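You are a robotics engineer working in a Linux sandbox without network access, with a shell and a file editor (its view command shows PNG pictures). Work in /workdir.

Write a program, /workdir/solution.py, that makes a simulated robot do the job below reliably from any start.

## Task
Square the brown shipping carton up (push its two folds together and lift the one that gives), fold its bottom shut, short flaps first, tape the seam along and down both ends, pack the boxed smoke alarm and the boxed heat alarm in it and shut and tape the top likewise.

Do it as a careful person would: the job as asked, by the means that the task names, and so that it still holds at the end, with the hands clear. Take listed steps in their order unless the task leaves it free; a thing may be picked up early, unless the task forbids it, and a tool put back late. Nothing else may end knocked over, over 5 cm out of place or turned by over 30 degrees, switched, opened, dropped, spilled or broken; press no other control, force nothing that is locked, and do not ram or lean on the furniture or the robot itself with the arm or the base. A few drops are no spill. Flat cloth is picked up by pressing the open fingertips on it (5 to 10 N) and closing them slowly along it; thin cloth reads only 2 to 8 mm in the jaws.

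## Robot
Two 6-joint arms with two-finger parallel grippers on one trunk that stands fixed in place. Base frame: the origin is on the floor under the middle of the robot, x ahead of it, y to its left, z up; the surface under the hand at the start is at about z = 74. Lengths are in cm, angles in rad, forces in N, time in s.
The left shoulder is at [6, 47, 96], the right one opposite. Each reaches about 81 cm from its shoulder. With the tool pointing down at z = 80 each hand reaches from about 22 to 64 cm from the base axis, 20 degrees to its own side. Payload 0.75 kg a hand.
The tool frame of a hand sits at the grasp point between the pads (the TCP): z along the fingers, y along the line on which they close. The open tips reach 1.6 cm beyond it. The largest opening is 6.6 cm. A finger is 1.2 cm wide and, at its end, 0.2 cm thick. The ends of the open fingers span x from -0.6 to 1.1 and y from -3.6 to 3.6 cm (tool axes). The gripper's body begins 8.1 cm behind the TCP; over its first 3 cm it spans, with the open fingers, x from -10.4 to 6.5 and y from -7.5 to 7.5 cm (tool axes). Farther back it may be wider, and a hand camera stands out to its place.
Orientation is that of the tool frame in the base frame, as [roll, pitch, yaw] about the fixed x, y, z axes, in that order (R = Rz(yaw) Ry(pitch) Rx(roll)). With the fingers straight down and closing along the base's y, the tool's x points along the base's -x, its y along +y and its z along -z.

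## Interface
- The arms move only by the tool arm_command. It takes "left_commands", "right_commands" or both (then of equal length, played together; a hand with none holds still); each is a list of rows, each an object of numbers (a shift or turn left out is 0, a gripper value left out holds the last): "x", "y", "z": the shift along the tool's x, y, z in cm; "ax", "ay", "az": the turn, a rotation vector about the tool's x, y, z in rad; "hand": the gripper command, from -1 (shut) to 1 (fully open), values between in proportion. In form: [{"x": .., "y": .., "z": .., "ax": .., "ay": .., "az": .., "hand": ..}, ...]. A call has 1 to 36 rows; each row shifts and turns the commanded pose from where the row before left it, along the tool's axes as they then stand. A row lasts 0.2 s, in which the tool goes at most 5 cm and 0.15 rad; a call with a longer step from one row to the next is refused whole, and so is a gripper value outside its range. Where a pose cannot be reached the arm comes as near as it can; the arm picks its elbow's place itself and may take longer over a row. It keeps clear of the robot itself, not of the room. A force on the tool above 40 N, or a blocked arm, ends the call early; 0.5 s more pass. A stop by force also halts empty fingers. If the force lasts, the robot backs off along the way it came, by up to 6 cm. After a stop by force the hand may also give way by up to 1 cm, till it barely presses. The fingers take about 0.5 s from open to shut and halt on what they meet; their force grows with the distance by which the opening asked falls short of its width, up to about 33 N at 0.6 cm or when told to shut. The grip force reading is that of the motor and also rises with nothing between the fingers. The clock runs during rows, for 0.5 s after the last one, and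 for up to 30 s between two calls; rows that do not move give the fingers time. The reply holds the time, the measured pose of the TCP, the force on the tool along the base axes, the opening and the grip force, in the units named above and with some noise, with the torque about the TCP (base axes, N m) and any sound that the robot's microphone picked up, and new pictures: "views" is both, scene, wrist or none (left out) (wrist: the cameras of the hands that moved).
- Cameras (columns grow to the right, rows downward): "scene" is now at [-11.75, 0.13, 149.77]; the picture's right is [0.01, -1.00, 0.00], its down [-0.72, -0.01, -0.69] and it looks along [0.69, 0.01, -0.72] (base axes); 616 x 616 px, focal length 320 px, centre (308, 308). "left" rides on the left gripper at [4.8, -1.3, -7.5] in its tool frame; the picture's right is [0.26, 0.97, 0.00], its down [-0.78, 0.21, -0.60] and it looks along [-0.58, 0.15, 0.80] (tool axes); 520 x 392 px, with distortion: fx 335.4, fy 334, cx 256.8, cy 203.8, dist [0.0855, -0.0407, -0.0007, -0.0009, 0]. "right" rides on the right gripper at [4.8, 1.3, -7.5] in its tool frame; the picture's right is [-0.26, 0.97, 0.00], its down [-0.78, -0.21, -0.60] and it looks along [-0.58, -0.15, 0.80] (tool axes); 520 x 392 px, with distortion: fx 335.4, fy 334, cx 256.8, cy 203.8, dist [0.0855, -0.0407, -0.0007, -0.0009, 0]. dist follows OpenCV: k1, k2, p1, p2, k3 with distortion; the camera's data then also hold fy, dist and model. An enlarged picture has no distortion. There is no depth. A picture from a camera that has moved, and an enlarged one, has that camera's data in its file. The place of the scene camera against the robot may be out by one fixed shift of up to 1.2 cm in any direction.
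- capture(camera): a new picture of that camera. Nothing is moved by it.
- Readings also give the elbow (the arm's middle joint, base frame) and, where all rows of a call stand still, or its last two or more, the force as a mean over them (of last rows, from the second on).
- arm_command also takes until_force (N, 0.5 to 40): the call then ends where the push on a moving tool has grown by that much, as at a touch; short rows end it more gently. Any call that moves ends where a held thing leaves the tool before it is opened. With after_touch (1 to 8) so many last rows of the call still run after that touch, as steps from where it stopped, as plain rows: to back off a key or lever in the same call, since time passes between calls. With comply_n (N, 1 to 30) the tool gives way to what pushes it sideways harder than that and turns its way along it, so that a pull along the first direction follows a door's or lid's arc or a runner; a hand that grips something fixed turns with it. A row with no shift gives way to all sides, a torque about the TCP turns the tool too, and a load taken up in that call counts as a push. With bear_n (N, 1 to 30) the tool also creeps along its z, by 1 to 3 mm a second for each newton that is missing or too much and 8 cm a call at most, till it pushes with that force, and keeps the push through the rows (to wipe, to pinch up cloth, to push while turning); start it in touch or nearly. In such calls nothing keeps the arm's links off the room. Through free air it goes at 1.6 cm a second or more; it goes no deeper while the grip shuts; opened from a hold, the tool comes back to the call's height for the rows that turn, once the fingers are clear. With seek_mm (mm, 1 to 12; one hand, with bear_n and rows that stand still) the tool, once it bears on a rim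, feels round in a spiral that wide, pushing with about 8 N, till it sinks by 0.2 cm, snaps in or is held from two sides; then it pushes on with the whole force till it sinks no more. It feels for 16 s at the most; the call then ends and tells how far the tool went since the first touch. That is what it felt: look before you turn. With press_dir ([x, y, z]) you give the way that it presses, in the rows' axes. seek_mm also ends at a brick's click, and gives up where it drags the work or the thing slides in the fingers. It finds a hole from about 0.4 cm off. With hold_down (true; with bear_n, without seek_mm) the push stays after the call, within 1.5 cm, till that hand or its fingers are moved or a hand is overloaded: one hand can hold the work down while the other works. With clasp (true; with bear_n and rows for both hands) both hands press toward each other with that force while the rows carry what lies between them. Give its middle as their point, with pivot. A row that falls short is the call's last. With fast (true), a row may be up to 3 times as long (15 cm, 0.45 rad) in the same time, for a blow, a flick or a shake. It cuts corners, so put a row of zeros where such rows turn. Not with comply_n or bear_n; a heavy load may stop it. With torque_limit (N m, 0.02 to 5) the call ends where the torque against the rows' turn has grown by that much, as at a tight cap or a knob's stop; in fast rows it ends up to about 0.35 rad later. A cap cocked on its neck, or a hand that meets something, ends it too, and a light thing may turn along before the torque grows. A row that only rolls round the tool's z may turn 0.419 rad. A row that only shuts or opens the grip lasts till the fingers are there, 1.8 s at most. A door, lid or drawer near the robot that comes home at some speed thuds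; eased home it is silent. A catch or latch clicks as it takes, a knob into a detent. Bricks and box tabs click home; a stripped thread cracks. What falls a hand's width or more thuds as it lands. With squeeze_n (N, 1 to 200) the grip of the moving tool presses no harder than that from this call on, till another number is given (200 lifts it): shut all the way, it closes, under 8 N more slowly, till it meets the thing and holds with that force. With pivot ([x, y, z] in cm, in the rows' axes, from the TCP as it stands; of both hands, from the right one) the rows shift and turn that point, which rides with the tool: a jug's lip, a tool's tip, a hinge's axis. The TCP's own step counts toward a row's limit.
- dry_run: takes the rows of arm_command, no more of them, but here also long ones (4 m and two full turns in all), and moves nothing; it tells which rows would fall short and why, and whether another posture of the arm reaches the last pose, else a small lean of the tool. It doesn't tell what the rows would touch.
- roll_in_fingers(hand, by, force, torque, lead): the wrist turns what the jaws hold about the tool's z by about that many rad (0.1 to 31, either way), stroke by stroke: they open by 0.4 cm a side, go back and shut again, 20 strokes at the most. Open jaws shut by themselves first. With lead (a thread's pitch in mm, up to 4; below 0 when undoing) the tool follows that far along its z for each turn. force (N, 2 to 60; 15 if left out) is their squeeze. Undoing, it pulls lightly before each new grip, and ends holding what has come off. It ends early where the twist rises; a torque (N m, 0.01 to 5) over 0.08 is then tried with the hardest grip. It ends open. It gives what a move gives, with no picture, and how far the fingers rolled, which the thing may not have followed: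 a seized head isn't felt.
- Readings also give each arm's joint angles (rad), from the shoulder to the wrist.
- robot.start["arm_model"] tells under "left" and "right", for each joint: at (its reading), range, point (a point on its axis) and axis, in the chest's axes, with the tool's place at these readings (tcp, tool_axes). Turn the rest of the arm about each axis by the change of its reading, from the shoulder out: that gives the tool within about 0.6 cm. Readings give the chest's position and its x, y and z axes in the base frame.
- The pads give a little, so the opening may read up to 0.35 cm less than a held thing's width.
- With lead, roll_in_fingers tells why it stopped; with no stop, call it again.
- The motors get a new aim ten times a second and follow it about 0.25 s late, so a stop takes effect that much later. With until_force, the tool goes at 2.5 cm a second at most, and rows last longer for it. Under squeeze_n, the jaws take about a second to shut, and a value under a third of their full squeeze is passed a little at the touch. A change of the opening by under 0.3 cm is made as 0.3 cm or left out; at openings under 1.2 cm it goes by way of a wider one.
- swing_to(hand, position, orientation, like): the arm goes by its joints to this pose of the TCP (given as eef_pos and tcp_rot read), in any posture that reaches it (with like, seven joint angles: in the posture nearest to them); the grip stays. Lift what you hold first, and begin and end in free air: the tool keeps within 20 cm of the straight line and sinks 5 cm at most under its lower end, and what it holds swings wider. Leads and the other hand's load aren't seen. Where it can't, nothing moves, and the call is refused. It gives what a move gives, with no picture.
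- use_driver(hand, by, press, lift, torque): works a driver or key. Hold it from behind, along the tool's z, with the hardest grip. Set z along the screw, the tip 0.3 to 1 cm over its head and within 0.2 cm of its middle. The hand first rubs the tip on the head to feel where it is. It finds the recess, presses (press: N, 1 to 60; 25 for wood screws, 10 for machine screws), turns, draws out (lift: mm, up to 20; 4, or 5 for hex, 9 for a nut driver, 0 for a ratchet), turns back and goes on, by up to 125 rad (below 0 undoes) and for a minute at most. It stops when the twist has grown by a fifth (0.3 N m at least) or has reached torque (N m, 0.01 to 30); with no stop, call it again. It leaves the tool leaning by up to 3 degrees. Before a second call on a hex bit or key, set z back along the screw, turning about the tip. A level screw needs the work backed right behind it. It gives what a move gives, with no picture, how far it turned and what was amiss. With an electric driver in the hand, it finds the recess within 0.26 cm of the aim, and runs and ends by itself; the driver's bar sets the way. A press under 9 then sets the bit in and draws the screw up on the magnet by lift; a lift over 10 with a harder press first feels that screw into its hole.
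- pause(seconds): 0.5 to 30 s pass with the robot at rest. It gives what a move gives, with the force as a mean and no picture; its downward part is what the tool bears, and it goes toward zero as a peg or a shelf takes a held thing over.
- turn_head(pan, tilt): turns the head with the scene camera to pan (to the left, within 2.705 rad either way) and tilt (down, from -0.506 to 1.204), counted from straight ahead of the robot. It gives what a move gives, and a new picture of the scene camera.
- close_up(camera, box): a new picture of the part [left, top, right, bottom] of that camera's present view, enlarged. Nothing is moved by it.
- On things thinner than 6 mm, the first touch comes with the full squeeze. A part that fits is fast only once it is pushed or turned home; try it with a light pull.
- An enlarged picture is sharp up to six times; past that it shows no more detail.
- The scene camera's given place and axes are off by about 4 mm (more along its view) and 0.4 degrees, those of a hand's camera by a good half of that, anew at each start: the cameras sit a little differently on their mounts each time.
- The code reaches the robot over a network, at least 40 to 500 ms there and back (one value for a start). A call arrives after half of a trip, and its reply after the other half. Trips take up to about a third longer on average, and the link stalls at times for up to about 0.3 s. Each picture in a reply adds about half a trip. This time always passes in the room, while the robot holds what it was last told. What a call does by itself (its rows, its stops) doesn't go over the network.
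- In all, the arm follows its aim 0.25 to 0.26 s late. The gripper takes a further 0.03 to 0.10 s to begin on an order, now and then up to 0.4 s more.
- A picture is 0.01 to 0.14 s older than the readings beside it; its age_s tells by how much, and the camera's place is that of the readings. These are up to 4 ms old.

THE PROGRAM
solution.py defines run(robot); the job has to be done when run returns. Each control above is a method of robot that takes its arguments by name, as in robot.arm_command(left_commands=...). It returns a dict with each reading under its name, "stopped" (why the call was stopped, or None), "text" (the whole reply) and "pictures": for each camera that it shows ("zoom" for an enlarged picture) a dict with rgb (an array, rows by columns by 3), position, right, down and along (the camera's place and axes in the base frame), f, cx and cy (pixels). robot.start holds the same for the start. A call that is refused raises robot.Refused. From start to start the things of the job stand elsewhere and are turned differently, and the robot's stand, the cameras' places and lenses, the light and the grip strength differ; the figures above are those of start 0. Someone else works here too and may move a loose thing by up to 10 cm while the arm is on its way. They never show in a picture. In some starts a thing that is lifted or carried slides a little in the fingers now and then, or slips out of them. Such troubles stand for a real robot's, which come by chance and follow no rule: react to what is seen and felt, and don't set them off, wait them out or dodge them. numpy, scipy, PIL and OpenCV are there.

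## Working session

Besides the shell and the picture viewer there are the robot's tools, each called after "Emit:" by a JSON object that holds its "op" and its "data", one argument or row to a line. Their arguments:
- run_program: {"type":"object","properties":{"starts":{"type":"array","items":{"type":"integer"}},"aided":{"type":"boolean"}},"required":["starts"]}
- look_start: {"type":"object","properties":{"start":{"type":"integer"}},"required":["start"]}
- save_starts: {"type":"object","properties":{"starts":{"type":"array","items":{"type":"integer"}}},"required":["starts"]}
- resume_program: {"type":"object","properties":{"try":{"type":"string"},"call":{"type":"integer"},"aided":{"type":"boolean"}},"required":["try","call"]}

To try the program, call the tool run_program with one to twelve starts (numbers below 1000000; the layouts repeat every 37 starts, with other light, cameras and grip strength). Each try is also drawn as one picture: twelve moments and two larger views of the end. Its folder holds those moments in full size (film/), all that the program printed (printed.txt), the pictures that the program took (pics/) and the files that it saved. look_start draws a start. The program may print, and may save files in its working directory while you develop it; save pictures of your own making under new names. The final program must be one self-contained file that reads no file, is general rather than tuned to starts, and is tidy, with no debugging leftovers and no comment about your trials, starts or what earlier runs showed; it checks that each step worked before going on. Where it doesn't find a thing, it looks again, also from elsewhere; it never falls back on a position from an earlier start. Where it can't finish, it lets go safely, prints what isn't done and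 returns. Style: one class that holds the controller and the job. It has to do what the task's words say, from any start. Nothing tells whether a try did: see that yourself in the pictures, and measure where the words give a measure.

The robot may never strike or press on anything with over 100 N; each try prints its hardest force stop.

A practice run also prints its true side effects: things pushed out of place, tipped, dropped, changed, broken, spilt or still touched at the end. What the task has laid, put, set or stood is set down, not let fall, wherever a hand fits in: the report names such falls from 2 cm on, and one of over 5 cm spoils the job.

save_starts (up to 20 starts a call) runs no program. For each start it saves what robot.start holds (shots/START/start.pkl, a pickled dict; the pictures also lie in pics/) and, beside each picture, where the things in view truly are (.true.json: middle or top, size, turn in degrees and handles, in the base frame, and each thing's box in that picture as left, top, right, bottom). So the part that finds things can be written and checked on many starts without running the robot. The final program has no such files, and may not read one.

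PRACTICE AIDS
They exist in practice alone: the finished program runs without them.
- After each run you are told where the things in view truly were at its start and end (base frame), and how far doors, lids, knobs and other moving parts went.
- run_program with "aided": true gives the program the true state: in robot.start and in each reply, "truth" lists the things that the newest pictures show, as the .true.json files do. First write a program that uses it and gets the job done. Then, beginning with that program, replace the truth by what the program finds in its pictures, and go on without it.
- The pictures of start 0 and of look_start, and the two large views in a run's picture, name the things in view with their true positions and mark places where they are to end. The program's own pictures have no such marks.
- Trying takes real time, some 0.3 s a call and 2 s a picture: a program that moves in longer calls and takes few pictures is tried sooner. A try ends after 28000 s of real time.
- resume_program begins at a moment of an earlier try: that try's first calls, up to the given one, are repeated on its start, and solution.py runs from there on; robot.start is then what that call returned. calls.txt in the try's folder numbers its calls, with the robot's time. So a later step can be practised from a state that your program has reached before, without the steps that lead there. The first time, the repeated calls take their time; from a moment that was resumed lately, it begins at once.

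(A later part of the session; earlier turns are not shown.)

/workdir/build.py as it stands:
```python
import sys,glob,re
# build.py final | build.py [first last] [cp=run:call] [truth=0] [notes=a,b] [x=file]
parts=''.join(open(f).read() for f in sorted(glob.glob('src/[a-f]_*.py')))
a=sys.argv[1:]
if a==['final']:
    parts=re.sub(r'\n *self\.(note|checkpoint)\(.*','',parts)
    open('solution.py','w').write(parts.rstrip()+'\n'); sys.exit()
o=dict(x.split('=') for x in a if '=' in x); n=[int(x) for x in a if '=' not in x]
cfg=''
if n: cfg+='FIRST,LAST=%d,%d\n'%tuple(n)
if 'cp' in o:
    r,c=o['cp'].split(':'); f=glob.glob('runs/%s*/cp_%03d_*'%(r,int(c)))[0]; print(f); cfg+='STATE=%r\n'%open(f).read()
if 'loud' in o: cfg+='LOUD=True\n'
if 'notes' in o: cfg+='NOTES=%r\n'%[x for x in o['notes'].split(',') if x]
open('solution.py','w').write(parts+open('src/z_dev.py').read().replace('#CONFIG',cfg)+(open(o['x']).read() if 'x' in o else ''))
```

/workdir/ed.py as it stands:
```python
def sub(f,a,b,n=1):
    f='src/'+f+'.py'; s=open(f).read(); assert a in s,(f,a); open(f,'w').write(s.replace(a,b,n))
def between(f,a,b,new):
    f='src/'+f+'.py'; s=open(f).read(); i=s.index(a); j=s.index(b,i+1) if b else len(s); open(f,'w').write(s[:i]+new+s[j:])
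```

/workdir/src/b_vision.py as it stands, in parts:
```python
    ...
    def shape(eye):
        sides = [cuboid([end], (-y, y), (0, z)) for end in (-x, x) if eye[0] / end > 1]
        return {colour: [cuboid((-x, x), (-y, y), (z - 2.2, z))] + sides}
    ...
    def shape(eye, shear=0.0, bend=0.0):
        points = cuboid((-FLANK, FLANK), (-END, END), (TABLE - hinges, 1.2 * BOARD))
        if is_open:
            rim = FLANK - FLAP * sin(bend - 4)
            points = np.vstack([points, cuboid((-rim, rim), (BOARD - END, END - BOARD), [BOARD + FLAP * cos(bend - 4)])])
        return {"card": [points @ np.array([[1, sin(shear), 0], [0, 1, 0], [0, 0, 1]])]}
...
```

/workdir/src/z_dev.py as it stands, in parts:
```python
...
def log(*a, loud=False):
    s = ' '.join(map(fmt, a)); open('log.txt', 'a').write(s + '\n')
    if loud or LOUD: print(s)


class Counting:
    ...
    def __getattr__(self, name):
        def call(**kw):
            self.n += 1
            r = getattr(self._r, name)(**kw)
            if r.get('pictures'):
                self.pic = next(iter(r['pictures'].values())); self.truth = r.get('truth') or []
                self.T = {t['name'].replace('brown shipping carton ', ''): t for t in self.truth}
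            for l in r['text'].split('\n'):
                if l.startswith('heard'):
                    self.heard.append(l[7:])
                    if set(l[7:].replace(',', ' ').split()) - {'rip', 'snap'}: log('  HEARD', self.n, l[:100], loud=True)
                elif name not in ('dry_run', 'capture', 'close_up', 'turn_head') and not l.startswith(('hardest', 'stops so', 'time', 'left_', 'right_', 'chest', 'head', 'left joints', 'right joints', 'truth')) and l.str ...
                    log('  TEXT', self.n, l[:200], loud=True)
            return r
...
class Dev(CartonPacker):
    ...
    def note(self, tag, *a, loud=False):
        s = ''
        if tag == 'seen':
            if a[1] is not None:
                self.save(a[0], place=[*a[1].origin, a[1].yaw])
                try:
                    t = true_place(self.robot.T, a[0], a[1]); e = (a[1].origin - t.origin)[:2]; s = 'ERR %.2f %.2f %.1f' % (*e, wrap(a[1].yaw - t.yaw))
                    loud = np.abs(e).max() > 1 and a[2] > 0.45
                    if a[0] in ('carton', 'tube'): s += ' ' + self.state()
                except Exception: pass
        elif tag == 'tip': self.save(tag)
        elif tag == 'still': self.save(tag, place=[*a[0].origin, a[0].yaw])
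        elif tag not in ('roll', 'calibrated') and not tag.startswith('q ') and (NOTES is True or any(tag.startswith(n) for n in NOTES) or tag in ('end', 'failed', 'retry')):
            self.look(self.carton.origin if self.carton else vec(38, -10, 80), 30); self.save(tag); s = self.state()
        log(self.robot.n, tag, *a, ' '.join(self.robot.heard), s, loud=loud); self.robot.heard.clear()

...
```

Emit:
{"op": "run_program", "data": {
  "starts": [0,3,12,15,20,8],
  "aided": true
}}

```text
start 0: the program ran to its end; ended at 955 s after 507 calls; force stops 0; side effects: none; picture: runs/098_start0/film.png
truly, at the start (base frame, cm): boxed smoke alarm middle [31.4, 16.4, 79.2], turned 143.0 degrees; brown shipping carton inside top [33.3, -10.5, 82.8], turned -90.0 degrees; boxed heat alarm middle [49.1, 19.3, 79.2], turned 123.0 degrees; brown shipping carton left bottom flap middle [28.8, -7.0, 74.9], turned to 0.0 degrees (shut 90.0, open 0.0); brown shipping carton front bottom flap middle [28.4, -10.5, 74.2], turned to 0.0 degrees (shut 90.0, open 0.0); brown shipping carton left wall middle [39.0, -7.0, 74.9], turned to 2.0 degrees (shut 90.0, open 0.0); brown shipping carton back bottom flap middle [28.4, -27.5, 75.2], turned to 0.0 degrees (shut 90.0, open 0.0); brown shipping carton back wall middle [39.0, -27.5, 75.2], turned to 178.0 degrees (shut 90.0, open 0.0); brown shipping carton left top flap middle [49.2, -7.0, 74.9], turned to 0.0 degrees (shut 90.0, open 0.0); brown shipping carton front top flap middle [49.6, -10.5, 74.2], turned to 0.0 degrees (shut 90.0, open 0.0); brown shipping carton back top flap middle [49.6, -27.5, 75.2], turned to 0.0 degrees (shut 90.0, open 0.0)
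truly, at the end (base frame, cm): brown shipping carton middle [43.8, -8.2, 80.5], turned -41.0 degrees; brown shipping carton back top flap middle [35.2, -18.0, 86.8], turned to 90.1 degrees (shut 90.0, open 0.0); brown shipping carton right top flap middle [44.0, -19.9, 86.4], turned to 89.8 degrees (shut 90.0, open 0.0); brown shipping carton back wall middle [32.4, -21.3, 80.5], turned to 90.1 degrees (shut 90.0, open 0.0); brown shipping carton front top flap middle [41.0, -11.5, 86.8], turned to 90.0 degrees (shut 90.0, open 0.0); brown shipping carton left top flap middle [32.2, -9.6, 86.4], turned to 89.8 degrees (shut 90.0, open 0.0); brown shipping carton right wall middle [47.3, -22.8, 80.5], turned to 89.9 degrees (shut 90.0, open 0.0); red tape gun middle [43.0, -54.2, 76.9], turned 3.0 degrees
truly, parts that move: brown shipping carton left bottom flap turns from 90 (shut) to 0 (open) degrees: 0 at the start, 0 to 103.3 on the way, 89.7 at the end; brown shipping carton front bottom flap turns from 90 (shut) to 0 (open) degrees: 0 at the start, -5 to 90.3 on the way, 90 at the end; brown shipping carton left wall turns from 90 (shut) to 0 (open) degrees: 2 at the start, 2 to 135 on the way, 89.9 at the end; brown shipping carton back bottom flap turns from 90 (shut) to 0 (open) degrees: 0 at the start, -7.4 to 90.2 on the way, 90 at the end; brown shipping carton back wall turns from 90 (shut) to 0 (open) degrees: 178 at the start, 45 to 178 on the way, 90.1 at the end; brown shipping carton left top flap turns from 90 (shut) to 0 (open) degrees: 0 at the start, 0 to 97.9 on the way, 89.8 at the end; brown shipping carton front top flap turns from 90 (shut) to 0 (open) degrees: 0 at the start, -10.6 to 90 on the way, 90 at the end; brown shipping carton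 back top flap turns from 90 (shut) to 0 (open) degrees: 0 at the start, -9 to 90.3 on the way, 90.1 at the end
  TEXT 114 stopped in row 1 (right hand): the held thing left the tool; the commanded pose is now the measured one
  HEARD 226 heard: thud
  TEXT 226 stopped in row 5 (right hand): the held thing left the tool; the commanded pose is now the measured one
227 retry tape a thing slipped out of the fingers thud | (37.8 -14.7 88.9|49) wall - B - - 90 90 T - - 1 -
507 end  | (38.1 -14.8 80.5|49) wall - B - - - 90 T 90 90 90 90

start 3: the program ran to its end; ended at 383 s after 207 calls; force stops 0; side effects: sh smoke is still touched; sh heat is still touched; picture: runs/098_start3/film.png
truly, at the start (base frame, cm): brown shipping carton middle [39.5, -11.6, 74.2], turned -80.0 degrees; boxed smoke alarm middle [28.8, 9.6, 79.2], turned -124.0 degrees; brown shipping carton inside top [33.9, -12.7, 82.8], turned -80.0 degrees; boxed heat alarm middle [42.1, 13.9, 79.2], turned -58.0 degrees; brown shipping carton left bottom flap middle [28.8, -10.0, 74.9], turned to 0.0 degrees (shut 90.0, open 0.0); brown shipping carton front bottom flap middle [29.1, -13.6, 74.2], turned to 0.0 degrees (shut 90.0, open 0.0); brown shipping carton left wall middle [38.9, -8.2, 74.9], turned to 2.0 degrees (shut 90.0, open 0.0); brown shipping carton back bottom flap middle [32.2, -30.3, 75.2], turned to 0.0 degrees (shut 90.0, open 0.0); brown shipping carton back wall middle [42.6, -28.3, 75.2], turned to 178.0 degrees (shut 90.0, open 0.0); brown shipping carton left top flap middle [49.0, -6.3, 74.9], turned to 0.0 degrees (shut 90.0, open 0.0); brown shipping carton front top flap middle [50.0, -9.7, 74.2], turned to 0.0 degrees (shut 90.0, open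 0.0); brown shipping carton back top flap middle [53.1, -26.4, 75.2], turned to 0.0 degrees (shut 90.0, open 0.0); carton leaflet middle [69.8, -7.0, 87.3], turned -77.0 degrees
truly, at the end (base frame, cm): brown shipping carton middle [25.8, -11.6, 88.9], turned -94.0 degrees; boxed smoke alarm middle [-2.4, 0.7, 88.5], turned 90.0 degrees; boxed heat alarm middle [8.7, 0.1, 88.5], turned -89.0 degrees; brown shipping carton right bottom flap middle [34.0, -20.0, 95.0], turned to 87.6 degrees (shut 90.0, open 0.0); brown shipping carton right wall middle [33.8, -24.3, 88.9], turned to 90.3 degrees (shut 90.0, open 0.0); brown shipping carton left wall middle [35.3, 0.0, 88.9], turned to 90.3 degrees (shut 90.0, open 0.0); brown shipping carton left bottom flap middle [35.0, -4.3, 95.0], turned to 87.0 degrees (shut 90.0, open 0.0); brown shipping carton front bottom flap middle [29.2, -11.8, 98.0], turned to 50.5 degrees (shut 90.0, open 0.0); brown shipping carton back wall middle [43.2, -12.6, 88.9], turned to 89.7 degrees (shut 90.0, open 0.0); brown shipping carton back bottom flap middle [41.4, -12.5, 99.1], turned to 24.7 degrees (shut 90.0, open 0.0); brown shipping carton left top flap middle [35.3, 0.0, 78.7], turned to 0.0 degrees (shut 90.0, open 0.0); brown shipping carton right top flap middle [33.8, -24.3, 78.7], turned to 0.0 degrees (shut 90.0, open 0.0); brown shipping carton back top flap middle [43.3, -12.6, 78.3], turned to -1.1 degrees (shut 90.0, open 0.0); brown shipping carton front top flap middle [25.9, -11.6, 78.3], turned to 1.2 degrees (shut 90.0, open 0.0); carton leaflet middle [69.8, -7.0, 87.3], turned -77.0 degrees; red tape gun middle [42.4, -53.8, 76.9], turned 5.0 degrees
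truly, parts that move: brown shipping carton left bottom flap turns from 90 (shut) to 0 (open) degrees: 0 at the start, 0 to 104.3 on the way, 87 at the end; brown shipping carton front bottom flap turns from 90 (shut) to 0 (open) degrees: 0 at the start, -3.9 to 90.3 on the way, 50.5 at the end; brown shipping carton left wall turns from 90 (shut) to 0 (open) degrees: 2 at the start, 2 to 135 on the way, 90.3 at the end; brown shipping carton back bottom flap turns from 90 (shut) to 0 (open) degrees: 0 at the start, -5.6 to 60.7 on the way, 24.7 at the end; brown shipping carton back wall turns from 90 (shut) to 0 (open) degrees: 178 at the start, 45 to 178 on the way, 89.7 at the end; brown shipping carton left top flap turns from 90 (shut) to 0 (open) degrees: 0 at the start, 0 to 0 on the way, 0 at the end; brown shipping carton front top flap turns from 90 (shut) to 0 (open) degrees: 0 at the start, 0 to 6.6 on the way, 1.2 at the end; brown shipping carton back top flap turns from 90 (shut) to 0 (open) degrees: 0 at the start, -1.7 to 5.9 on the way, -1.1 at the end
107 seen tube (39.1 9.6 74.0|-1) 0.92 10.32  ERR 1.06 0.21 -0.5 |  [38.   1.1 76.4] [ 37.9 -19.3  78.2] wall 12 B 0 -0 0 0 T 0 - 0 0
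122 seen tube (39.9 9.3 74.0|-1) 0.87 88.32  ERR 1.56 -0.08 -0.5 |  [38.3  9.2 82.9] [38.1 -3.4 91.5] wall 87 B 0 -0 - 0 T - 0 - -
167 seen carton (39.4 -12.3 94.8|-11) 0.96  ERR 4.95 -0.23 -7.5 | (34.5 -12.1 88.9|-3) wall - B 87 88 50 25 T - 0 1 -
169 seen carton (39.4 -12.3 94.8|-10) 0.96  ERR 4.88 -0.22 -7.0 | (34.5 -12.1 88.9|-3) wall - B 87 88 50 25 T - 0 1 -
  TEXT 170 left hand out of reach, approached as far as the arm can: row 19 (row 19: the arm is stretched; short by 1.0 cm and 0.035 rad)
171 retry tape a pose was out of reach  | (34.5 -12.2 88.9|-3) wall 90 B 87 88 50 25 T 0 0 1 -1
181 seen carton (39.3 -12.2 94.8|-11) 0.96  ERR 4.80 -0.12 -7.4 | (34.5 -12.1 88.9|-3) wall - B 87 88 50 25 T - 0 1 -
183 retry tape the left hand cannot reach [48.  1. 95.]  | (34.5 -12.2 88.9|-3) wall 90 B 87 88 50 25 T 0 0 1 -1
193 seen carton (39.3 -12.2 94.8|-11) 0.96  ERR 4.84 -0.13 -7.6 | (34.5 -12.1 88.9|-3) wall - B 87 88 50 25 T - 0 1 -
195 retry tape the left hand cannot reach [48.  1. 95.]  | (34.5 -12.2 88.9|-3) wall 90 B 87 88 50 25 T 0 0 1 -1
205 seen carton (39.4 -12.3 94.8|-11) 0.96  ERR 4.90 -0.18 -7.1 | (34.5 -12.1 88.9|-3) wall - B 87 88 50 25 T - 0 1 -
FAILED Trouble('the left hand cannot reach [48.  1. 95.]') ['<lambda>:1341', 'persist:632', 'tape:1305', 'slide:1063', 'move:531', 'play:483', 'command_for:468']
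207 failed  | (34.5 -12.2 88.9|-3) wall 90 B 87 88 50 25 T 0 0 1 -1

start 12: the program ran to its end; ended at 744 s after 406 calls; force stops 0; side effects: sh smoke is still touched; sh heat is still touched; picture: runs/098_start12/film.png
truly, at the start (base frame, cm): brown shipping carton middle [38.1, -1.4, 74.2], turned -72.0 degrees; boxed smoke alarm middle [32.3, 28.4, 79.2], turned 97.0 degrees; brown shipping carton inside top [32.7, -3.1, 82.8], turned -72.0 degrees; boxed heat alarm middle [46.7, 20.5, 79.2], turned 4.0 degrees; brown shipping carton left wall middle [37.0, 2.0, 74.9], turned to 2.0 degrees (shut 90.0, open 0.0); brown shipping carton left bottom flap middle [27.3, -1.2, 74.9], turned to 0.0 degrees (shut 90.0, open 0.0); brown shipping carton front bottom flap middle [28.0, -4.6, 74.2], turned to 0.0 degrees (shut 90.0, open 0.0); brown shipping carton back wall middle [43.3, -17.5, 75.2], turned to 178.0 degrees (shut 90.0, open 0.0); brown shipping carton back bottom flap middle [33.2, -20.8, 75.2], turned to 0.0 degrees (shut 90.0, open 0.0); brown shipping carton left top flap middle [46.7, 5.2, 74.9], turned to 0.0 degrees (shut 90.0, open 0.0); brown shipping carton front top flap middle [48.2, 1.9, 74.2], turned to 0.0 degrees (shut 90.0, open 0.0); brown shipping carton back top flap middle [53.5, -14.2, 75.2], turned to 0.0 degrees (shut 90.0, open 0.0); carton leaflet middle [74.9, -8.7, 87.3], turned -100.0 degrees
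truly, at the end (base frame, cm): brown shipping carton middle [21.5, -21.1, 88.9], turned -73.0 degrees; boxed smoke alarm middle [-1.9, 0.4, 88.5], turned -91.0 degrees; boxed heat alarm middle [9.0, 0.2, 88.5], turned 90.0 degrees; brown shipping carton right bottom flap middle [32.2, -26.2, 95.1], turned to 86.3 degrees (shut 90.0, open 0.0); brown shipping carton front bottom flap middle [24.6, -20.1, 98.1], turned to 47.8 degrees (shut 90.0, open 0.0); brown shipping carton right wall middle [33.4, -30.3, 88.9], turned to 89.0 degrees (shut 90.0, open 0.0); brown shipping carton back bottom flap middle [36.3, -16.8, 99.1], turned to 26.8 degrees (shut 90.0, open 0.0); brown shipping carton left bottom flap middle [27.5, -11.2, 95.0], turned to 87.9 degrees (shut 90.0, open 0.0); brown shipping carton back wall middle [38.2, -16.3, 88.9], turned to 91.0 degrees (shut 90.0, open 0.0); brown shipping carton right top flap middle [33.4, -30.3, 78.7], turned to 0.4 degrees (shut 90.0, open 0.0); brown shipping carton front top flap middle [21.6, -21.0, 78.3], turned to 1.3 degrees (shut 90.0, open 0.0); red tape gun middle [47.4, -43.8, 76.9], turned 5.0 degrees; brown shipping carton left wall middle [26.3, -7.0, 88.9], turned to 89.0 degrees (shut 90.0, open 0.0); brown shipping carton back top flap middle [38.3, -16.2, 78.3], turned to -1.0 degrees (shut 90.0, open 0.0)
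truly, parts that move: brown shipping carton left wall turns from 90 (shut) to 0 (open) degrees: 2 at the start, 2 to 135 on the way, 89 at the end; brown shipping carton left bottom flap turns from 90 (shut) to 0 (open) degrees: 0 at the start, 0 to 101.7 on the way, 87.9 at the end; brown shipping carton front bottom flap turns from 90 (shut) to 0 (open) degrees: 0 at the start, -2.7 to 90.2 on the way, 47.8 at the end; brown shipping carton back wall turns from 90 (shut) to 0 (open) degrees: 178 at the start, 45 to 178 on the way, 91 at the end; brown shipping carton back bottom flap turns from 90 (shut) to 0 (open) degrees: 0 at the start, -4.9 to 62.2 on the way, 26.8 at the end; brown shipping carton left top flap turns from 90 (shut) to 0 (open) degrees: 0 at the start, 0 to 2.8 on the way, 1.4 at the end; brown shipping carton front top flap turns from 90 (shut) to 0 (open) degrees: 0 at the start, -6.2 to 6.8 on the way, 1.3 at the end; brown shipping carton back top flap turns from 90 (shut) to 0 (open) degrees: 0 at the start, -2.3 to 5.8 on the way, -1 at the end
.54 -1.32 0.3 | (29.9 -19.1 88.9|17) wall 89 B 88 86 49 26 T - - 1 -1
296 seen carton (33.7 -20.0 94.8|18) 0.96  ERR 3.70 -1.48 0.8 | (30.0 -18.6 88.9|17) wall 89 B 88 86 48 26 T - - 0 -1
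298 seen carton (33.7 -20.0 94.8|17) 0.96  ERR 3.68 -1.42 0.2 | (30.0 -18.6 88.9|17) wall 89 B 88 86 48 26 T - - 0 -1
307 seen carton (33.5 -19.9 94.8|17) 0.96  ERR 3.93 -1.64 1.7 | (29.5 -18.2 88.9|15) wall 89 B 88 86 48 26 T - - 0 -1
309 seen carton (33.4 -19.9 94.8|17) 0.96  ERR 3.85 -1.64 1.5 | (29.5 -18.2 88.9|15) wall 89 B 88 86 48 26 T - - 0 -1
318 seen carton (32.1 -19.2 94.8|14) 0.95  ERR 3.24 -1.21 0.3 | (28.9 -18.0 88.7|13) wall 89 B 88 86 48 26 T - - 0 -1
320 seen carton (32.1 -19.9 94.8|16) 0.94  ERR 3.29 -1.86 2.6 | (28.9 -18.0 88.7|13) wall 89 B 88 86 48 26 T - - 0 -1
329 retry tape the carton could not be turned on the table  | (29.4 -18.1 88.9|14) wall 89 B 88 86 48 26 T - - 1 -1
340 seen carton (33.1 -19.5 94.8|16) 0.97  ERR 3.60 -1.45 1.1 | (29.5 -18.1 88.9|14) wall 89 B 88 86 48 26 T - - 1 -1
342 seen carton (33.3 -19.8 94.8|16) 0.96  ERR 3.83 -1.72 2.0 | (29.5 -18.1 88.9|14) wall 89 B 88 86 48 26 T - - 1 -1
351 seen carton (33.2 -19.8 94.8|16) 0.97  ERR 3.77 -1.58 1.9 | (29.4 -18.2 88.9|14) wall 89 B 88 86 48 26 T - - 1 -1
353 seen carton (33.2 -19.8 94.8|16) 0.96  ERR 3.77 -1.64 1.9 | (29.4 -18.2 88.9|14) wall 89 B 88 86 48 26 T - - 1 -1
362 seen carton (32.0 -19.2 94.8|15) 0.95  ERR 3.14 -1.19 0.9 | (28.9 -18.0 88.7|14) wall 89 B 88 86 48 26 T - - 0 -1
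364 seen carton (32.1 -19.9 94.8|16) 0.94  ERR 3.27 -1.91 2.5 | (28.9 -18.0 88.7|14) wall 89 B 88 86 48 26 T - - 0 -1
373 seen carton (33.3 -19.8 94.8|17) 0.96  ERR 3.56 -1.44 1.3 | (29.7 -18.4 88.9|16) wall 89 B 88 86 48 27 T - - 0 -1
375 seen carton (33.3 -19.9 94.8|17) 0.96  ERR 3.59 -1.54 1.6 | (29.7 -18.4 88.9|16) wall 89 B 88 86 48 27 T - - 0 -1
384 seen carton (33.2 -19.9 94.8|16) 0.97  ERR 3.64 -1.47 1.4 | (29.6 -18.4 88.9|15) wall 89 B 88 86 48 27 T - - 1 -1
386 seen carton (33.2 -20.0 94.8|17) 0.96  ERR 3.65 -1.60 1.7 | (29.6 -18.4 88.9|15) wall 89 B 88 86 48 27 T - - 1 -1
395 seen carton (33.3 -19.7 94.8|17) 0.96  ERR 3.55 -1.44 1.5 | (29.8 -18.3 88.9|16) wall 89 B 88 86 48 27 T - - 0 -1
397 seen carton (33.4 -19.9 94.8|18) 0.96  ERR 3.65 -1.59 1.8 | (29.8 -18.3 88.9|16) wall 89 B 88 86 48 27 T - - 0 -1
FAILED Trouble('the carton could not be turned on the table') ['<lambda>:1341', 'persist:632', 'tape:1305', 'slide:1074']
406 failed  | (29.9 -18.7 88.9|17) wall 89 B 88 86 48 27 T - - 1 -1

start 15: the program ran to its end; ended at 769 s after 362 calls; force stops 0; side effects: sh smoke is still touched; sh heat is still touched; picture: runs/098_start15/film.png
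truly, at the start (base frame, cm): brown shipping carton middle [42.2, -13.6, 74.2], turned -95.0 degrees; boxed smoke alarm middle [35.0, 18.5, 79.2], turned -89.0 degrees; brown shipping carton inside top [36.5, -13.0, 82.8], turned -95.0 degrees; boxed heat alarm middle [52.0, 17.8, 79.2], turned -13.0 degrees; brown shipping carton left bottom flap middle [32.3, -9.1, 74.9], turned to 0.0 degrees (shut 90.0, open 0.0); brown shipping carton front bottom flap middle [31.6, -12.5, 74.2], turned to 0.0 degrees (shut 90.0, open 0.0); brown shipping carton left wall middle [42.5, -10.1, 74.9], turned to 2.0 degrees (shut 90.0, open 0.0); brown shipping carton back bottom flap middle [30.0, -29.5, 75.2], turned to 0.0 degrees (shut 90.0, open 0.0); brown shipping carton back wall middle [40.6, -30.5, 75.2], turned to 178.0 degrees (shut 90.0, open 0.0); brown shipping carton left top flap middle [52.7, -11.0, 74.9], turned to 0.0 degrees (shut 90.0, open 0.0); brown shipping carton front top flap middle [52.8, -14.6, 74.2], turned to 0.0 degrees (shut 90.0, open 0.0); brown shipping carton back top flap middle [51.2, -31.5, 75.2], turned to 0.0 degrees (shut 90.0, open 0.0)
truly, at the end (base frame, cm): brown shipping carton middle [31.6, -26.9, 88.9], turned -30.0 degrees; boxed smoke alarm middle [-2.1, 0.4, 88.5], turned 89.0 degrees; brown shipping carton inside top [36.0, -19.4, 94.6], turned -30.0 degrees; boxed heat alarm middle [9.0, 0.2, 88.5], turned 90.0 degrees; brown shipping carton front bottom flap middle [33.2, -24.1, 98.0], turned to 49.1 degrees (shut 90.0, open 0.0); brown shipping carton right bottom flap middle [42.9, -23.4, 95.1], turned to 86.6 degrees (shut 90.0, open 0.0); brown shipping carton left bottom flap middle [29.3, -15.5, 95.0],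 turned to 87.8 degrees (shut 90.0, open 0.0); brown shipping carton back bottom flap middle [39.4, -14.0, 98.8], turned to 33.3 degrees (shut 90.0, open 0.0); brown shipping carton right wall middle [46.6, -25.6, 88.9], turned to 89.2 degrees (shut 90.0, open 0.0); brown shipping carton left wall middle [25.6, -13.3, 88.9], turned to 89.2 degrees (shut 90.0, open 0.0); brown shipping carton front top flap middle [31.6, -26.8, 78.3], turned to 1.0 degrees (shut 90.0, open 0.0); brown shipping carton back wall middle [40.5, -12.0, 88.9], turned to 90.8 degrees (shut 90.0, open 0.0); brown shipping carton right top flap middle [46.6, -25.6, 78.7], turned to 0.0 degrees (shut 90.0, open 0.0); red tape gun middle [42.4, -53.8, 76.9], turned 5.0 degrees; brown shipping carton left top flap middle [25.6, -13.3, 78.7], turned to 0.0 degrees (shut 90.0, open 0.0)
truly, parts that move: brown shipping carton left bottom flap turns from 90 (shut) to 0 (open) degrees: 0 at the start, 0 to 103.8 on the way, 87.8 at the end; brown shipping carton front bottom flap turns from 90 (shut) to 0 (open) degrees: 0 at the start, -5.5 to 90.3 on the way, 49.1 at the end; brown shipping carton left wall turns from 90 (shut) to 0 (open) degrees: 2 at the start, 2 to 135 on the way, 89.2 at the end; brown shipping carton back bottom flap turns from 90 (shut) to 0 (open) degrees: 0 at the start, -5.8 to 64.3 on the way, 33.3 at the end; brown shipping carton back wall turns from 90 (shut) to 0 (open) degrees: 178 at the start, 45 to 178 on the way, 90.8 at the end; brown shipping carton left top flap turns from 90 (shut) to 0 (open) degrees: 0 at the start, 0 to 0 on the way, 0 at the end; brown shipping carton front top flap turns from 90 (shut) to 0 (open) degrees: 0 at the start, -10.3 to 5.6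 on the way, 1 at the end; brown shipping carton back top flap turns from 90 (shut) to 0 (open) degrees: 0 at the start, -5.7 to 7.7 on the way, -1 at the end
n carton (44.1 -1.2 94.8|-4) 0.99  ERR 4.23 -0.06 0.8 | (39.9 -1.1 88.9|-5) wall 89 B 88 87 50 32 T - 0 - -
224 seen carton (44.5 -0.5 94.8|-4) 0.99  ERR 4.27 -0.02 0.9 | (40.2 -0.5 88.9|-5) wall 89 B 88 87 50 32 T 0 0 - -
230 seen carton (44.7 0.2 94.8|-4) 0.99  ERR 4.12 -0.06 1.5 | (40.5 0.2 88.9|-5) wall 89 B 88 87 51 32 T 0 0 - -
236 seen carton (45.0 0.7 94.8|-3) 0.99  ERR 4.02 -0.09 2.6 | (41.0 0.8 88.9|-6) wall 89 B 88 87 51 - T 0 0 - -
242 seen carton (45.1 1.3 94.8|-2) 0.99  ERR 3.86 -0.09 4.8 | (41.2 1.4 88.9|-6) wall 89 B 88 87 51 32 T 0 - - -
248 retry tape the carton could not be turned on the table  | (41.6 1.9 88.9|-6) wall 89 B 88 87 51 32 T 0 - - -
259 seen carton (45.1 1.8 94.8|-0) 0.99  ERR 3.51 -0.11 6.2 | (41.6 1.9 88.9|-6) wall 89 B 88 87 51 32 T 0 - - -
268 seen carton (36.6 -16.1 94.8|22) 0.96  ERR 2.02 -0.33 -1.9 | (34.6 -15.8 88.9|24) wall 89 B 88 87 50 32 T - - -0 -
277 seen carton (41.1 -17.5 94.8|57) 0.90  ERR 3.93 -2.34 5.1 | (37.1 -15.2 88.9|52) wall 89 B 88 87 50 32 T - 0 -0 -
283 seen carton (36.8 -20.3 94.8|61) 0.88  ERR 1.23 -0.50 0.3 | (35.6 -19.9 88.9|61) wall 89 B 88 87 50 34 T 0 0 2 -1
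285 seen carton (36.7 -20.3 94.8|61) 0.89  ERR 1.11 -0.41 0.3 | (35.6 -19.9 88.9|61) wall 89 B 88 87 50 34 T 0 0 2 -1
294 seen carton (41.3 -17.1 94.8|56) 0.91  ERR 3.83 -2.30 6.6 | (37.5 -14.8 88.9|49) wall 89 B 88 87 50 33 T - 0 1 -
300 seen carton (37.2 -19.7 94.8|59) 0.87  ERR 1.55 -0.68 0.4 | (35.6 -19.0 88.9|59) wall 89 B 88 87 50 34 T 0 0 2 -
309 retry tape the carton could not be turned on the table  | (37.5 -14.9 88.9|51) wall 89 B 88 87 50 32 T - 0 1 -
320 seen carton (40.6 -16.5 94.8|55) 0.89  ERR 3.15 -1.70 4.2 | (37.5 -14.9 88.9|51) wall 89 B 88 87 50 32 T - 0 1 -
326 seen carton (37.4 -19.5 94.8|59) 0.87  ERR 1.32 -0.50 0.5 | (36.0 -18.9 88.9|59) wall 89 B 88 87 50 34 T 0 0 2 -
335 seen carton (41.0 -16.7 94.8|55) 0.88  ERR 3.47 -1.99 5.2 | (37.5 -14.8 88.9|50) wall 89 B 88 87 50 32 T - 0 1 -
341 seen carton (37.3 -19.4 94.8|59) 0.88  ERR 1.25 -0.44 0.0 | (36.0 -18.9 88.9|59) wall 89 B 88 87 49 34 T 0 0 2 -
350 seen carton (41.4 -17.1 94.8|56) 0.88  ERR 3.85 -2.31 6.0 | (37.5 -14.8 88.9|50) wall 89 B 88 87 49 32 T - 0 1 -
356 seen carton (37.5 -19.9 94.8|60) 0.87  ERR 1.70 -0.78 0.3 | (35.8 -19.1 88.9|59) wall 89 B 88 87 49 34 T 0 0 2 -
FAILED Trouble('the carton could not be turned on the table') ['<lambda>:1341', 'persist:632', 'tape:1305', 'slide:1074']
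362 failed  | (36.1 -19.5 88.9|59) wall 89 B 88 87 49 33 T 0 0 1 -

start 20: the program ran to its end; ended at 775 s after 385 calls; force stops 0; side effects: sh smoke is still touched; sh heat is still touched; picture: runs/098_start20/film.png
truly, at the start (base frame, cm): brown shipping carton middle [45.8, -21.1, 74.2], turned -98.0 degrees; boxed smoke alarm middle [39.4, 6.1, 79.2], turned 48.0 degrees; brown shipping carton inside top [40.2, -20.3, 82.8], turned -98.0 degrees; boxed heat alarm middle [57.9, 4.8, 79.2], turned 152.0 degrees; brown shipping carton left bottom flap middle [36.2, -16.2, 74.9], turned to 0.0 degrees (shut 90.0, open 0.0); brown shipping carton front bottom flap middle [35.3, -19.6, 74.2], turned to 0.0 degrees (shut 90.0, open 0.0); brown shipping carton back bottom flap middle [33.0, -36.4, 75.2], turned to 0.0 degrees (shut 90.0, open 0.0); brown shipping carton left wall middle [46.3, -17.6, 74.9], turned to 2.0 degrees (shut 90.0, open 0.0); brown shipping carton back wall middle [43.5, -37.9, 75.2], turned to 178.0 degrees (shut 90.0, open 0.0); brown shipping carton left top flap middle [56.5, -19.0, 74.9], turned to 0.0 degrees (shut 90.0, open 0.0); brown shipping carton front top flap middle [56.4, -22.6, 74.2], turned to 0.0 degrees (shut 90.0, open 0.0)
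truly, at the end (base frame, cm): brown shipping carton middle [37.6, -28.6, 88.9], turned -51.0 degrees; boxed smoke alarm middle [-2.8, -0.1, 88.5], turned -90.0 degrees; brown shipping carton inside top [44.4, -23.2, 94.6], turned -51.0 degrees; boxed heat alarm middle [8.2, -0.1, 88.5], turned 90.0 degrees; brown shipping carton left wall middle [36.7, -13.6, 88.9], turned to 90.5 degrees (shut 90.0, open 0.0); brown shipping carton right wall middle [51.9, -32.7, 88.9], turned to 90.5 degrees (shut 90.0, open 0.0); brown shipping carton right bottom flap middle [49.2, -29.3, 95.0], turned to 87.9 degrees (shut 90.0, open 0.0); brown shipping carton left bottom flap middle [39.4, -17.0, 95.1], turned to 86.9 degrees (shut 90.0, open 0.0); brown shipping carton back wall middle [51.1, -17.6, 88.9], turned to 89.5 degrees (shut 90.0, open 0.0); brown shipping carton left top flap middle [36.7, -13.6, 78.7], turned to 0.0 degrees (shut 90.0, open 0.0); brown shipping carton back bottom flap middle [49.4, -19.0, 99.0], turned to 29.1 degrees (shut 90.0, open 0.0); brown shipping carton right top flap middle [51.9, -32.7, 78.7], turned to -0.0 degrees (shut 90.0, open 0.0); brown shipping carton front bottom flap middle [40.2, -26.5, 97.9], turned to 51.6 degrees (shut 90.0, open 0.0); brown shipping carton front top flap middle [37.7, -28.5, 78.3], turned to 2.2 degrees (shut 90.0, open 0.0); carton leaflet middle [72.4, -42.0, 87.3], turned -98.0 degrees; red tape gun middle [42.7, -63.4, 76.9], turned 7.0 degrees
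truly, parts that move: brown shipping carton left bottom flap turns from 90 (shut) to 0 (open) degrees: 0 at the start, 0 to 122.3 on the way, 86.9 at the end; brown shipping carton front bottom flap turns from 90 (shut) to 0 (open) degrees: 0 at the start, -6.2 to 90.3 on the way, 51.6 at the end; brown shipping carton back bottom flap turns from 90 (shut) to 0 (open) degrees: 0 at the start, -3.1 to 64.5 on the way, 29.1 at the end; brown shipping carton left wall turns from 90 (shut) to 0 (open) degrees: 2 at the start, 2 to 135 on the way, 90.5 at the end; brown shipping carton back wall turns from 90 (shut) to 0 (open) degrees: 178 at the start, 45 to 178 on the way, 89.5 at the end; brown shipping carton left top flap turns from 90 (shut) to 0 (open) degrees: 0 at the start, 0 to 0 on the way, 0 at the end; brown shipping carton front top flap turns from 90 (shut) to 0 (open) degrees: 0 at the start, -10.4 to 12.4 on the way, 2.2 at the end; brown shipping carton back top flap turns from 90 (shut) to 0 (open) degrees: 0 at the start, -5.8 to 6.4 on the way, -0.3 at the end
115 seen tube (37.2 9.9 74.0|5) 0.89 10.11  ERR 1.29 -0.26 -0.4 |  [36.6  2.  76.4] [ 38.4 -18.3  78.2] wall 12 B 0 0 0 0 T 0 - 0 0
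130 seen tube (37.5 9.8 74.0|5) 0.83 87.56  ERR 1.53 -0.31 -1.5 |  [36.1  9.9 82.9] [37.3 -2.5 91.5] wall 88 B 0 0 - 0 T - -0 - -
140 seen carton (38.2 -5.0 94.8|1) 0.89  ERR 1.07 -0.38 0.2 | (37.1 -4.7 88.9|1) wall 90 B 0 0 1 0 T - -0 - -
167 seen carton (40.5 -5.6 94.8|-2) 0.97  ERR 3.53 -0.52 -2.0 | (37.0 -5.1 88.9|-0) wall 91 B 87 88 52 34 T - -0 - -
173 seen carton (41.1 -5.1 94.8|-2) 0.97  ERR 3.67 -0.62 -1.2 | (37.5 -4.5 88.9|-1) wall 90 B 87 88 50 34 T - -0 - -
179 seen carton (41.6 -4.3 94.8|-2) 0.97  ERR 3.81 -0.58 -0.9 | (37.8 -3.7 88.9|-1) wall 90 B 87 88 50 34 T - -0 - -
185 seen carton (41.9 -3.6 94.8|-3) 0.97  ERR 3.79 -0.62 -1.0 | (38.1 -3.0 88.9|-2) wall 90 B 87 88 50 34 T - -0 - -
191 seen carton (42.1 -2.9 94.8|-1) 0.97  ERR 3.66 -0.66 1.7 | (38.5 -2.2 88.9|-2) wall 90 B 87 87 49 34 T - -0 - -
200 seen carton (33.5 -16.6 94.8|27) 0.93  ERR 1.08 -0.43 -0.4 | (32.4 -16.2 88.9|27) wall 90 B 87 87 49 34 T - - -0 0
209 retry tape the carton could not be turned on the table  | (36.9 -13.9 88.9|49) wall 89 B 88 87 49 34 T - -0 -1 -
282 seen carton (33.8 -8.2 94.8|45) 0.90  ERR 1.08 -0.54 0.8 | (32.7 -7.6 88.9|45) wall - B 88 87 48 32 T - -0 1 -
284 seen carton (33.9 -8.2 94.8|46) 0.90  ERR 1.14 -0.58 1.1 | (32.7 -7.6 88.9|45) wall - B 88 87 48 32 T - -0 1 -
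286 retry tape the tape has a gap  | (32.7 -7.6 88.9|45) wall - B 88 87 48 32 T - -0 1 -
297 seen carton (33.9 -8.2 94.8|46) 0.90  ERR 1.19 -0.61 1.0 | (32.7 -7.6 88.9|45) wall - B 88 87 48 32 T - -0 1 -
309 seen carton (39.4 -12.5 94.8|44) 0.56  ERR 1.11 -0.34 -0.9 | (38.2 -12.2 88.9|45) wall 90 B 89 89 81 35 T 0 -0 3 1
366 seen carton (45.6 -23.7 94.8|39) 0.94  ERR 1.30 -0.60 0.3 | (44.3 -23.2 88.9|38) wall 90 B 87 88 52 29 T 0 - 2 -
368 seen carton (46.6 -24.6 94.8|40) 0.93  ERR 2.31 -1.43 2.0 | (44.3 -23.2 88.9|38) wall 90 B 87 88 52 29 T 0 - 2 -
370 retry tape the tape has a gap  | (44.3 -23.2 88.9|38) wall 90 B 87 88 52 29 T 0 - 2 -
381 seen carton (46.8 -24.7 94.8|41) 0.93  ERR 2.49 -1.54 2.2 | (44.3 -23.2 88.9|38) wall 90 B 87 88 52 29 T 0 - 2 -
FAILED Trouble('the left hand cannot reach [ 44. -11.  94.]') ['<lambda>:1341', 'persist:632', 'tape:1305', 'slide:1066', 'move:531', 'play:483', 'command_for:468']
385 failed  | (44.3 -23.2 88.9|38) wall 90 B 87 88 52 29 T 0 - 2 -0

start 8: the program ran to its end; ended at 835 s after 433 calls; force stops 0; side effects: none; picture: runs/098_start8/film.png
truly, at the start (base frame, cm): brown shipping carton middle [43.1, -10.9, 74.2], turned -87.0 degrees; boxed smoke alarm middle [37.8, 15.8, 79.2], turned 49.0 degrees; brown shipping carton inside top [37.4, -11.1, 82.8], turned -87.0 degrees; boxed heat alarm middle [59.3, 13.3, 79.2], turned 152.0 degrees; brown shipping carton left bottom flap middle [32.7, -7.9, 74.9], turned to 0.0 degrees (shut 90.0, open 0.0); brown shipping carton front bottom flap middle [32.5, -11.4, 74.2], turned to 0.0 degrees (shut 90.0, open 0.0); brown shipping carton left wall middle [42.9, -7.4, 74.9], turned to 2.0 degrees (shut 90.0, open 0.0); brown shipping carton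 back bottom flap middle [33.4, -28.4, 75.2], turned to 0.0 degrees (shut 90.0, open 0.0); brown shipping carton back wall middle [44.0, -27.8, 75.2], turned to 178.0 degrees (shut 90.0, open 0.0); brown shipping carton left top flap middle [53.2, -6.8, 74.9], turned to 0.0 degrees (shut 90.0, open 0.0); brown shipping carton front top flap middle [53.7, -10.3, 74.2], turned to 0.0 degrees (shut 90.0, open 0.0)
truly, at the end (base frame, cm): brown shipping carton middle [43.5, -8.0, 80.5], turned -42.0 degrees; brown shipping carton back top flap middle [34.7, -17.6, 86.8], turned to 90.1 degrees (shut 90.0, open 0.0); brown shipping carton right top flap middle [43.4, -19.7, 86.4], turned to 89.9 degrees (shut 90.0, open 0.0); brown shipping carton back wall middle [31.8, -20.8, 80.5], turned to 90.2 degrees (shut 90.0, open 0.0); brown shipping carton right wall middle [46.6, -22.6, 80.5], turned to 89.8 degrees (shut 90.0, open 0.0); brown shipping carton front top flap middle [40.6, -11.1, 86.8], turned to 90.2 degrees (shut 90.0, open 0.0); brown shipping carton left top flap middle [31.8, -9.1, 86.4], turned to 89.9 degrees (shut 90.0, open 0.0); red tape gun middle [42.7, -53.3, 76.9], turned 6.0 degrees
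truly, parts that move: brown shipping carton left bottom flap turns from 90 (shut) to 0 (open) degrees: 0 at the start, 0 to 102.6 on the way, 89.7 at the end; brown shipping carton front bottom flap turns from 90 (shut) to 0 (open) degrees: 0 at the start, -4.1 to 90.3 on the way, 90 at the end; brown shipping carton left wall turns from 90 (shut) to 0 (open) degrees: 2 at the start, 2 to 135 on the way, 89.8 at the end; brown shipping carton back bottom flap turns from 90 (shut) to 0 (open) degrees: 0 at the start, -3.4 to 90.3 on the way, 90 at the end; brown shipping carton back wall turns from 90 (shut) to 0 (open) degrees: 178 at the start, 45 to 178 on the way, 90.2 at the end; brown shipping carton left top flap turns from 90 (shut) to 0 (open) degrees: 0 at the start, 0 to 97.9 on the way, 89.9 at the end; brown shipping carton front top flap turns from 90 (shut) to 0 (open) degrees: 0 at the start, -7.4 to 90.3 on the way, 90.2 at the end; brown shipping carton back top flap turns from 90 (shut) to 0 (open) degrees: 0 at the start, -8.9 to 90.3 on the way, 90.1 at the end
256 seen carton (38.7 -15.3 94.8|50) 0.95  ERR 1.06 -0.64 2.2 | (37.6 -14.7 88.9|48) wall 90 B 90 90 90 90 T - - 2 -
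433 end  | (37.6 -14.4 80.5|47) wall - B - - - 90 T 90 90 90 90
```

```bash
cd /workdir; cat > /tmp/e.py <<'EOF'
import sys; sys.path.insert(0,'/workdir')
from ed import *
sub('z_dev',"                    loud = np.abs(e).max() > 1 and a[2] > 0.45\n","")
sub('z_dev',"log('  TEXT', self.n, l[:200], loud=True)","log('  TEXT', self.n, l[:110], loud='left the tool' not in l)")
EOF
python3 /tmp/e.py; for s in 0 3 12 15 20 8; do echo "-- $s"; sed -n '/folding the bottom/,/taping the bottom/p' runs/098_start$s/log.txt | grep -E "seen|long \[|long shut|TEXT|pinched" | cut -c1-70 | tr '\n' ';'; echo; done; ls runs/098_start3/cp*4_f*; python3 build.py 4 4 cp=098_start3:$(ls runs/098_start3/cp*4_f* | sed 's/.*cp_//; s/_.*//') notes=long
```

```text
-- 0
136 seen carton (37.8 -5.4 94.8|0) 0.94  ERR 0.52 -0.13 0.6 | (37.3 -5;154 pinched [0.26]  ;156 long [-1.66  8.7   3.17]  ;158 long shut [-1.91  8.83  1.2 ]  ;163 pinched [0.27]  ;165 long [ 1.59 -8.79  3.2 ]  ;166 long shut [ 1.56 -8.75  0.71]  ;
-- 3
134 seen carton (37.5 -5.3 94.8|-0) 0.92  ERR 0.73 0.04 1.1 | (36.8 -5;150 pinched [0.25]  ;152 long [-1.91  8.39  3.39]  ;154 long shut [-1.44  9.06  1.43]  ;161 pinched [0.27]  ;163 long [ 1.92 -8.86  3.49]  ;164 long shut [ 2.52 -8.78  3.28]  ;
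-- 12
134 seen carton (38.3 -5.1 94.8|-0) 0.95  ERR 0.36 0.19 0.6 | (37.9 -5;149 pinched [0.29]  ;151 long [-1.7   8.49  3.2 ]  ;153 long shut [-1.54  9.1   1.32]  ;159 pinched [0.29]  ;161 long [ 1.75 -8.68  3.57]  ;162 long shut [ 2.32 -8.61  3.36]  ;
-- 15
140 seen carton (38.3 -5.5 94.8|2) 0.93  ERR 0.10 -0.26 1.0 | (38.2 -5;151 pinched [0.24]  ;153 long [-1.84  8.6   3.22]  ;155 long shut [-1.4   9.16  1.43]  ;159 pinched [0.26]  ;161 long [ 1.66 -8.76  3.47]  ;162 long shut [ 2.26 -8.73  3.26]  ;
-- 20
140 seen carton (38.2 -5.0 94.8|1) 0.89  ERR 1.07 -0.38 0.2 | (37.1 -4;152 pinched [0.23]  ;154 long [-1.88  8.44  3.49]  ;156 long shut [-1.45  9.15  1.26]  ;161 pinched [0.26]  ;163 long [ 1.93 -8.91  3.28]  ;164 long shut [ 2.66 -8.86  3.14]  ;
-- 8
162 seen carton (38.0 -5.0 94.8|2) 0.93  ERR 0.50 0.17 -1.1 | (37.5 -5;175 pinched [0.27]  ;177 long [-1.83  8.43  3.1 ]  ;179 long shut [-2.02  8.65  1.38]  ;183 pinched [0.25]  ;185 long [ 1.42 -9.08  2.88]  ;186 long shut [ 1.31 -8.76  0.68]  ;
runs/098_start3/cp_133_4_folding_the_bottom_shut.b64
runs/098_start3/cp_133_4_folding_the_bottom_shut.b64
```

Emit:
{"op": "resume_program", "data": {
  "try": "098_start3",
  "call": 133,
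  "aided": true
}}

```text
start 3: the program ran to its end; ended at 312 s after 38 calls; force stops 0; side effects: sh smoke is still touched; sh heat is still touched; picture: runs/099_start3/film.png
truly, at the start (base frame, cm): brown shipping carton middle [39.5, -11.6, 74.2], turned -80.0 degrees; boxed smoke alarm middle [28.8, 9.6, 79.2], turned -124.0 degrees; brown shipping carton inside top [33.9, -12.7, 82.8], turned -80.0 degrees; boxed heat alarm middle [42.1, 13.9, 79.2], turned -58.0 degrees; brown shipping carton left bottom flap middle [28.8, -10.0, 74.9], turned to 0.0 degrees (shut 90.0, open 0.0); brown shipping carton front bottom flap middle [29.1, -13.6, 74.2], turned to 0.0 degrees (shut 90.0, open 0.0); brown shipping carton left wall middle [38.9, -8.2, 74.9], turned to 2.0 degrees (shut 90.0, open 0.0); brown shipping carton back bottom flap middle [32.2, -30.3, 75.2], turned to 0.0 degrees (shut 90.0, open 0.0); brown shipping carton back wall middle [42.6, -28.3, 75.2], turned to 178.0 degrees (shut 90.0, open 0.0); brown shipping carton left top flap middle [49.0, -6.3, 74.9], turned to 0.0 degrees (shut 90.0, open 0.0); brown shipping carton front top flap middle [50.0, -9.7, 74.2], turned to 0.0 degrees (shut 90.0, open 0.0); brown shipping carton back top flap middle [53.1, -26.4, 75.2], turned to 0.0 degrees (shut 90.0, open 0.0); carton leaflet middle [69.8, -7.0, 87.3], turned -77.0 degrees
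truly, at the end (base frame, cm): brown shipping carton middle [25.6, -7.9, 88.9], turned -90.0 degrees; boxed smoke alarm middle [-2.4, 0.7, 88.5], turned 90.0 degrees; boxed heat alarm middle [8.7, 0.1, 88.5], turned -89.0 degrees; brown shipping carton right bottom flap middle [34.4, -15.7, 95.0], turned to 87.3 degrees (shut 90.0, open 0.0); brown shipping carton right wall middle [34.4, -20.0, 88.9], turned to 89.8 degrees (shut 90.0, open 0.0); brown shipping carton front bottom flap middle [29.0, -7.8, 97.9], turned to 50.7 degrees (shut 90.0, open 0.0); brown shipping carton back bottom flap middle [41.2, -7.8, 99.1], turned to 24.7 degrees (shut 90.0, open 0.0); brown shipping carton right top flap middle [34.4, -20.0, 78.7], turned to 0.0 degrees (shut 90.0, open 0.0); red tape gun middle [42.4, -53.8, 76.9], turned 5.0 degrees; brown shipping carton back wall middle [43.0, -7.8, 88.9], turned to 90.2 degrees (shut 90.0, open 0.0); brown shipping carton left wall middle [34.3, 4.4, 88.9], turned to 89.8 degrees (shut 90.0, open 0.0); brown shipping carton left bottom flap middle [34.3, 0.1, 95.0], turned to 87.4 degrees (shut 90.0, open 0.0)
truly, parts that move: brown shipping carton left bottom flap turns from 90 (shut) to 0 (open) degrees: 0 at the start, 0 to 104.1 on the way, 87.4 at the end; brown shipping carton front bottom flap turns from 90 (shut) to 0 (open) degrees: 0 at the start, -4 to 90.3 on the way, 50.7 at the end; brown shipping carton left wall turns from 90 (shut) to 0 (open) degrees: 2 at the start, 2 to 135 on the way, 89.8 at the end; brown shipping carton back bottom flap turns from 90 (shut) to 0 (open) degrees: 0 at the start, -5.4 to 60.1 on the way, 24.7 at the end; brown shipping carton back wall turns from 90 (shut) to 0 (open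) degrees: 178 at the start, 45 to 178 on the way, 90.2 at the end; brown shipping carton left top flap turns from 90 (shut) to 0 (open) degrees: 0 at the start, 0 to 0 on the way, 0 at the end; brown shipping carton front top flap turns from 90 (shut) to 0 (open) degrees: 0 at the start, 0 to 7.2 on the way, 0.9 at the end; brown shipping carton back top flap turns from 90 (shut) to 0 (open) degrees: 0 at the start, -1.4 to 6.2 on the way, -0.6 at the end
171 end  | (34.3 -7.8 88.9|1) wall 90 B 87 87 51 25 T - 0 - -
```

```bash
cd /workdir; grep long runs/099_start3/log.txt | cut -c1-220; python3 - <<'EOF'
import cv2,glob,numpy as np
fs=sorted(glob.glob('runs/099_start3/g*long*.png'))[-3:]
ims=[cv2.imread(f) for f in fs]; h,w=ims[0].shape[:2]
cv2.imwrite('m.png',np.hstack([cv2.resize((255*(i[int(.2*h):int(.7*h),int(.45*w):int(.95*w)]/255.)**.6).astype(np.uint8),(520,520)) for i in ims]))
EOF
```

```text
152 long creased  | (37.7 -5.2 88.9|-0) wall 90 B 88 92 56 3 T 0 0 0 6
154 long [-1.97  8.51  3.41]  | (37.8 -5.2 88.9|-0) wall 90 B 88 92 65 4 T 0 0 -0 6
157 long shut [-1.45  9.12  1.43]  | (36.6 -5.2 88.9|-1) wall 90 B 90 90 90 1 T 0 0 7 -0
164 long creased  | (36.8 -5.3 88.9|1) wall 90 B 90 90 90 56 T 0 0 5 -0
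166 long [ 2.01 -8.94  3.55]  | (36.5 -5.3 88.9|1) wall 90 B 90 90 90 58 T 0 0 7 -1
168 long shut [ 2.6  -8.85  3.38]  | (36.9 -5.3 88.9|1) wall 90 B 90 90 90 60 T 0 0 4 1
```

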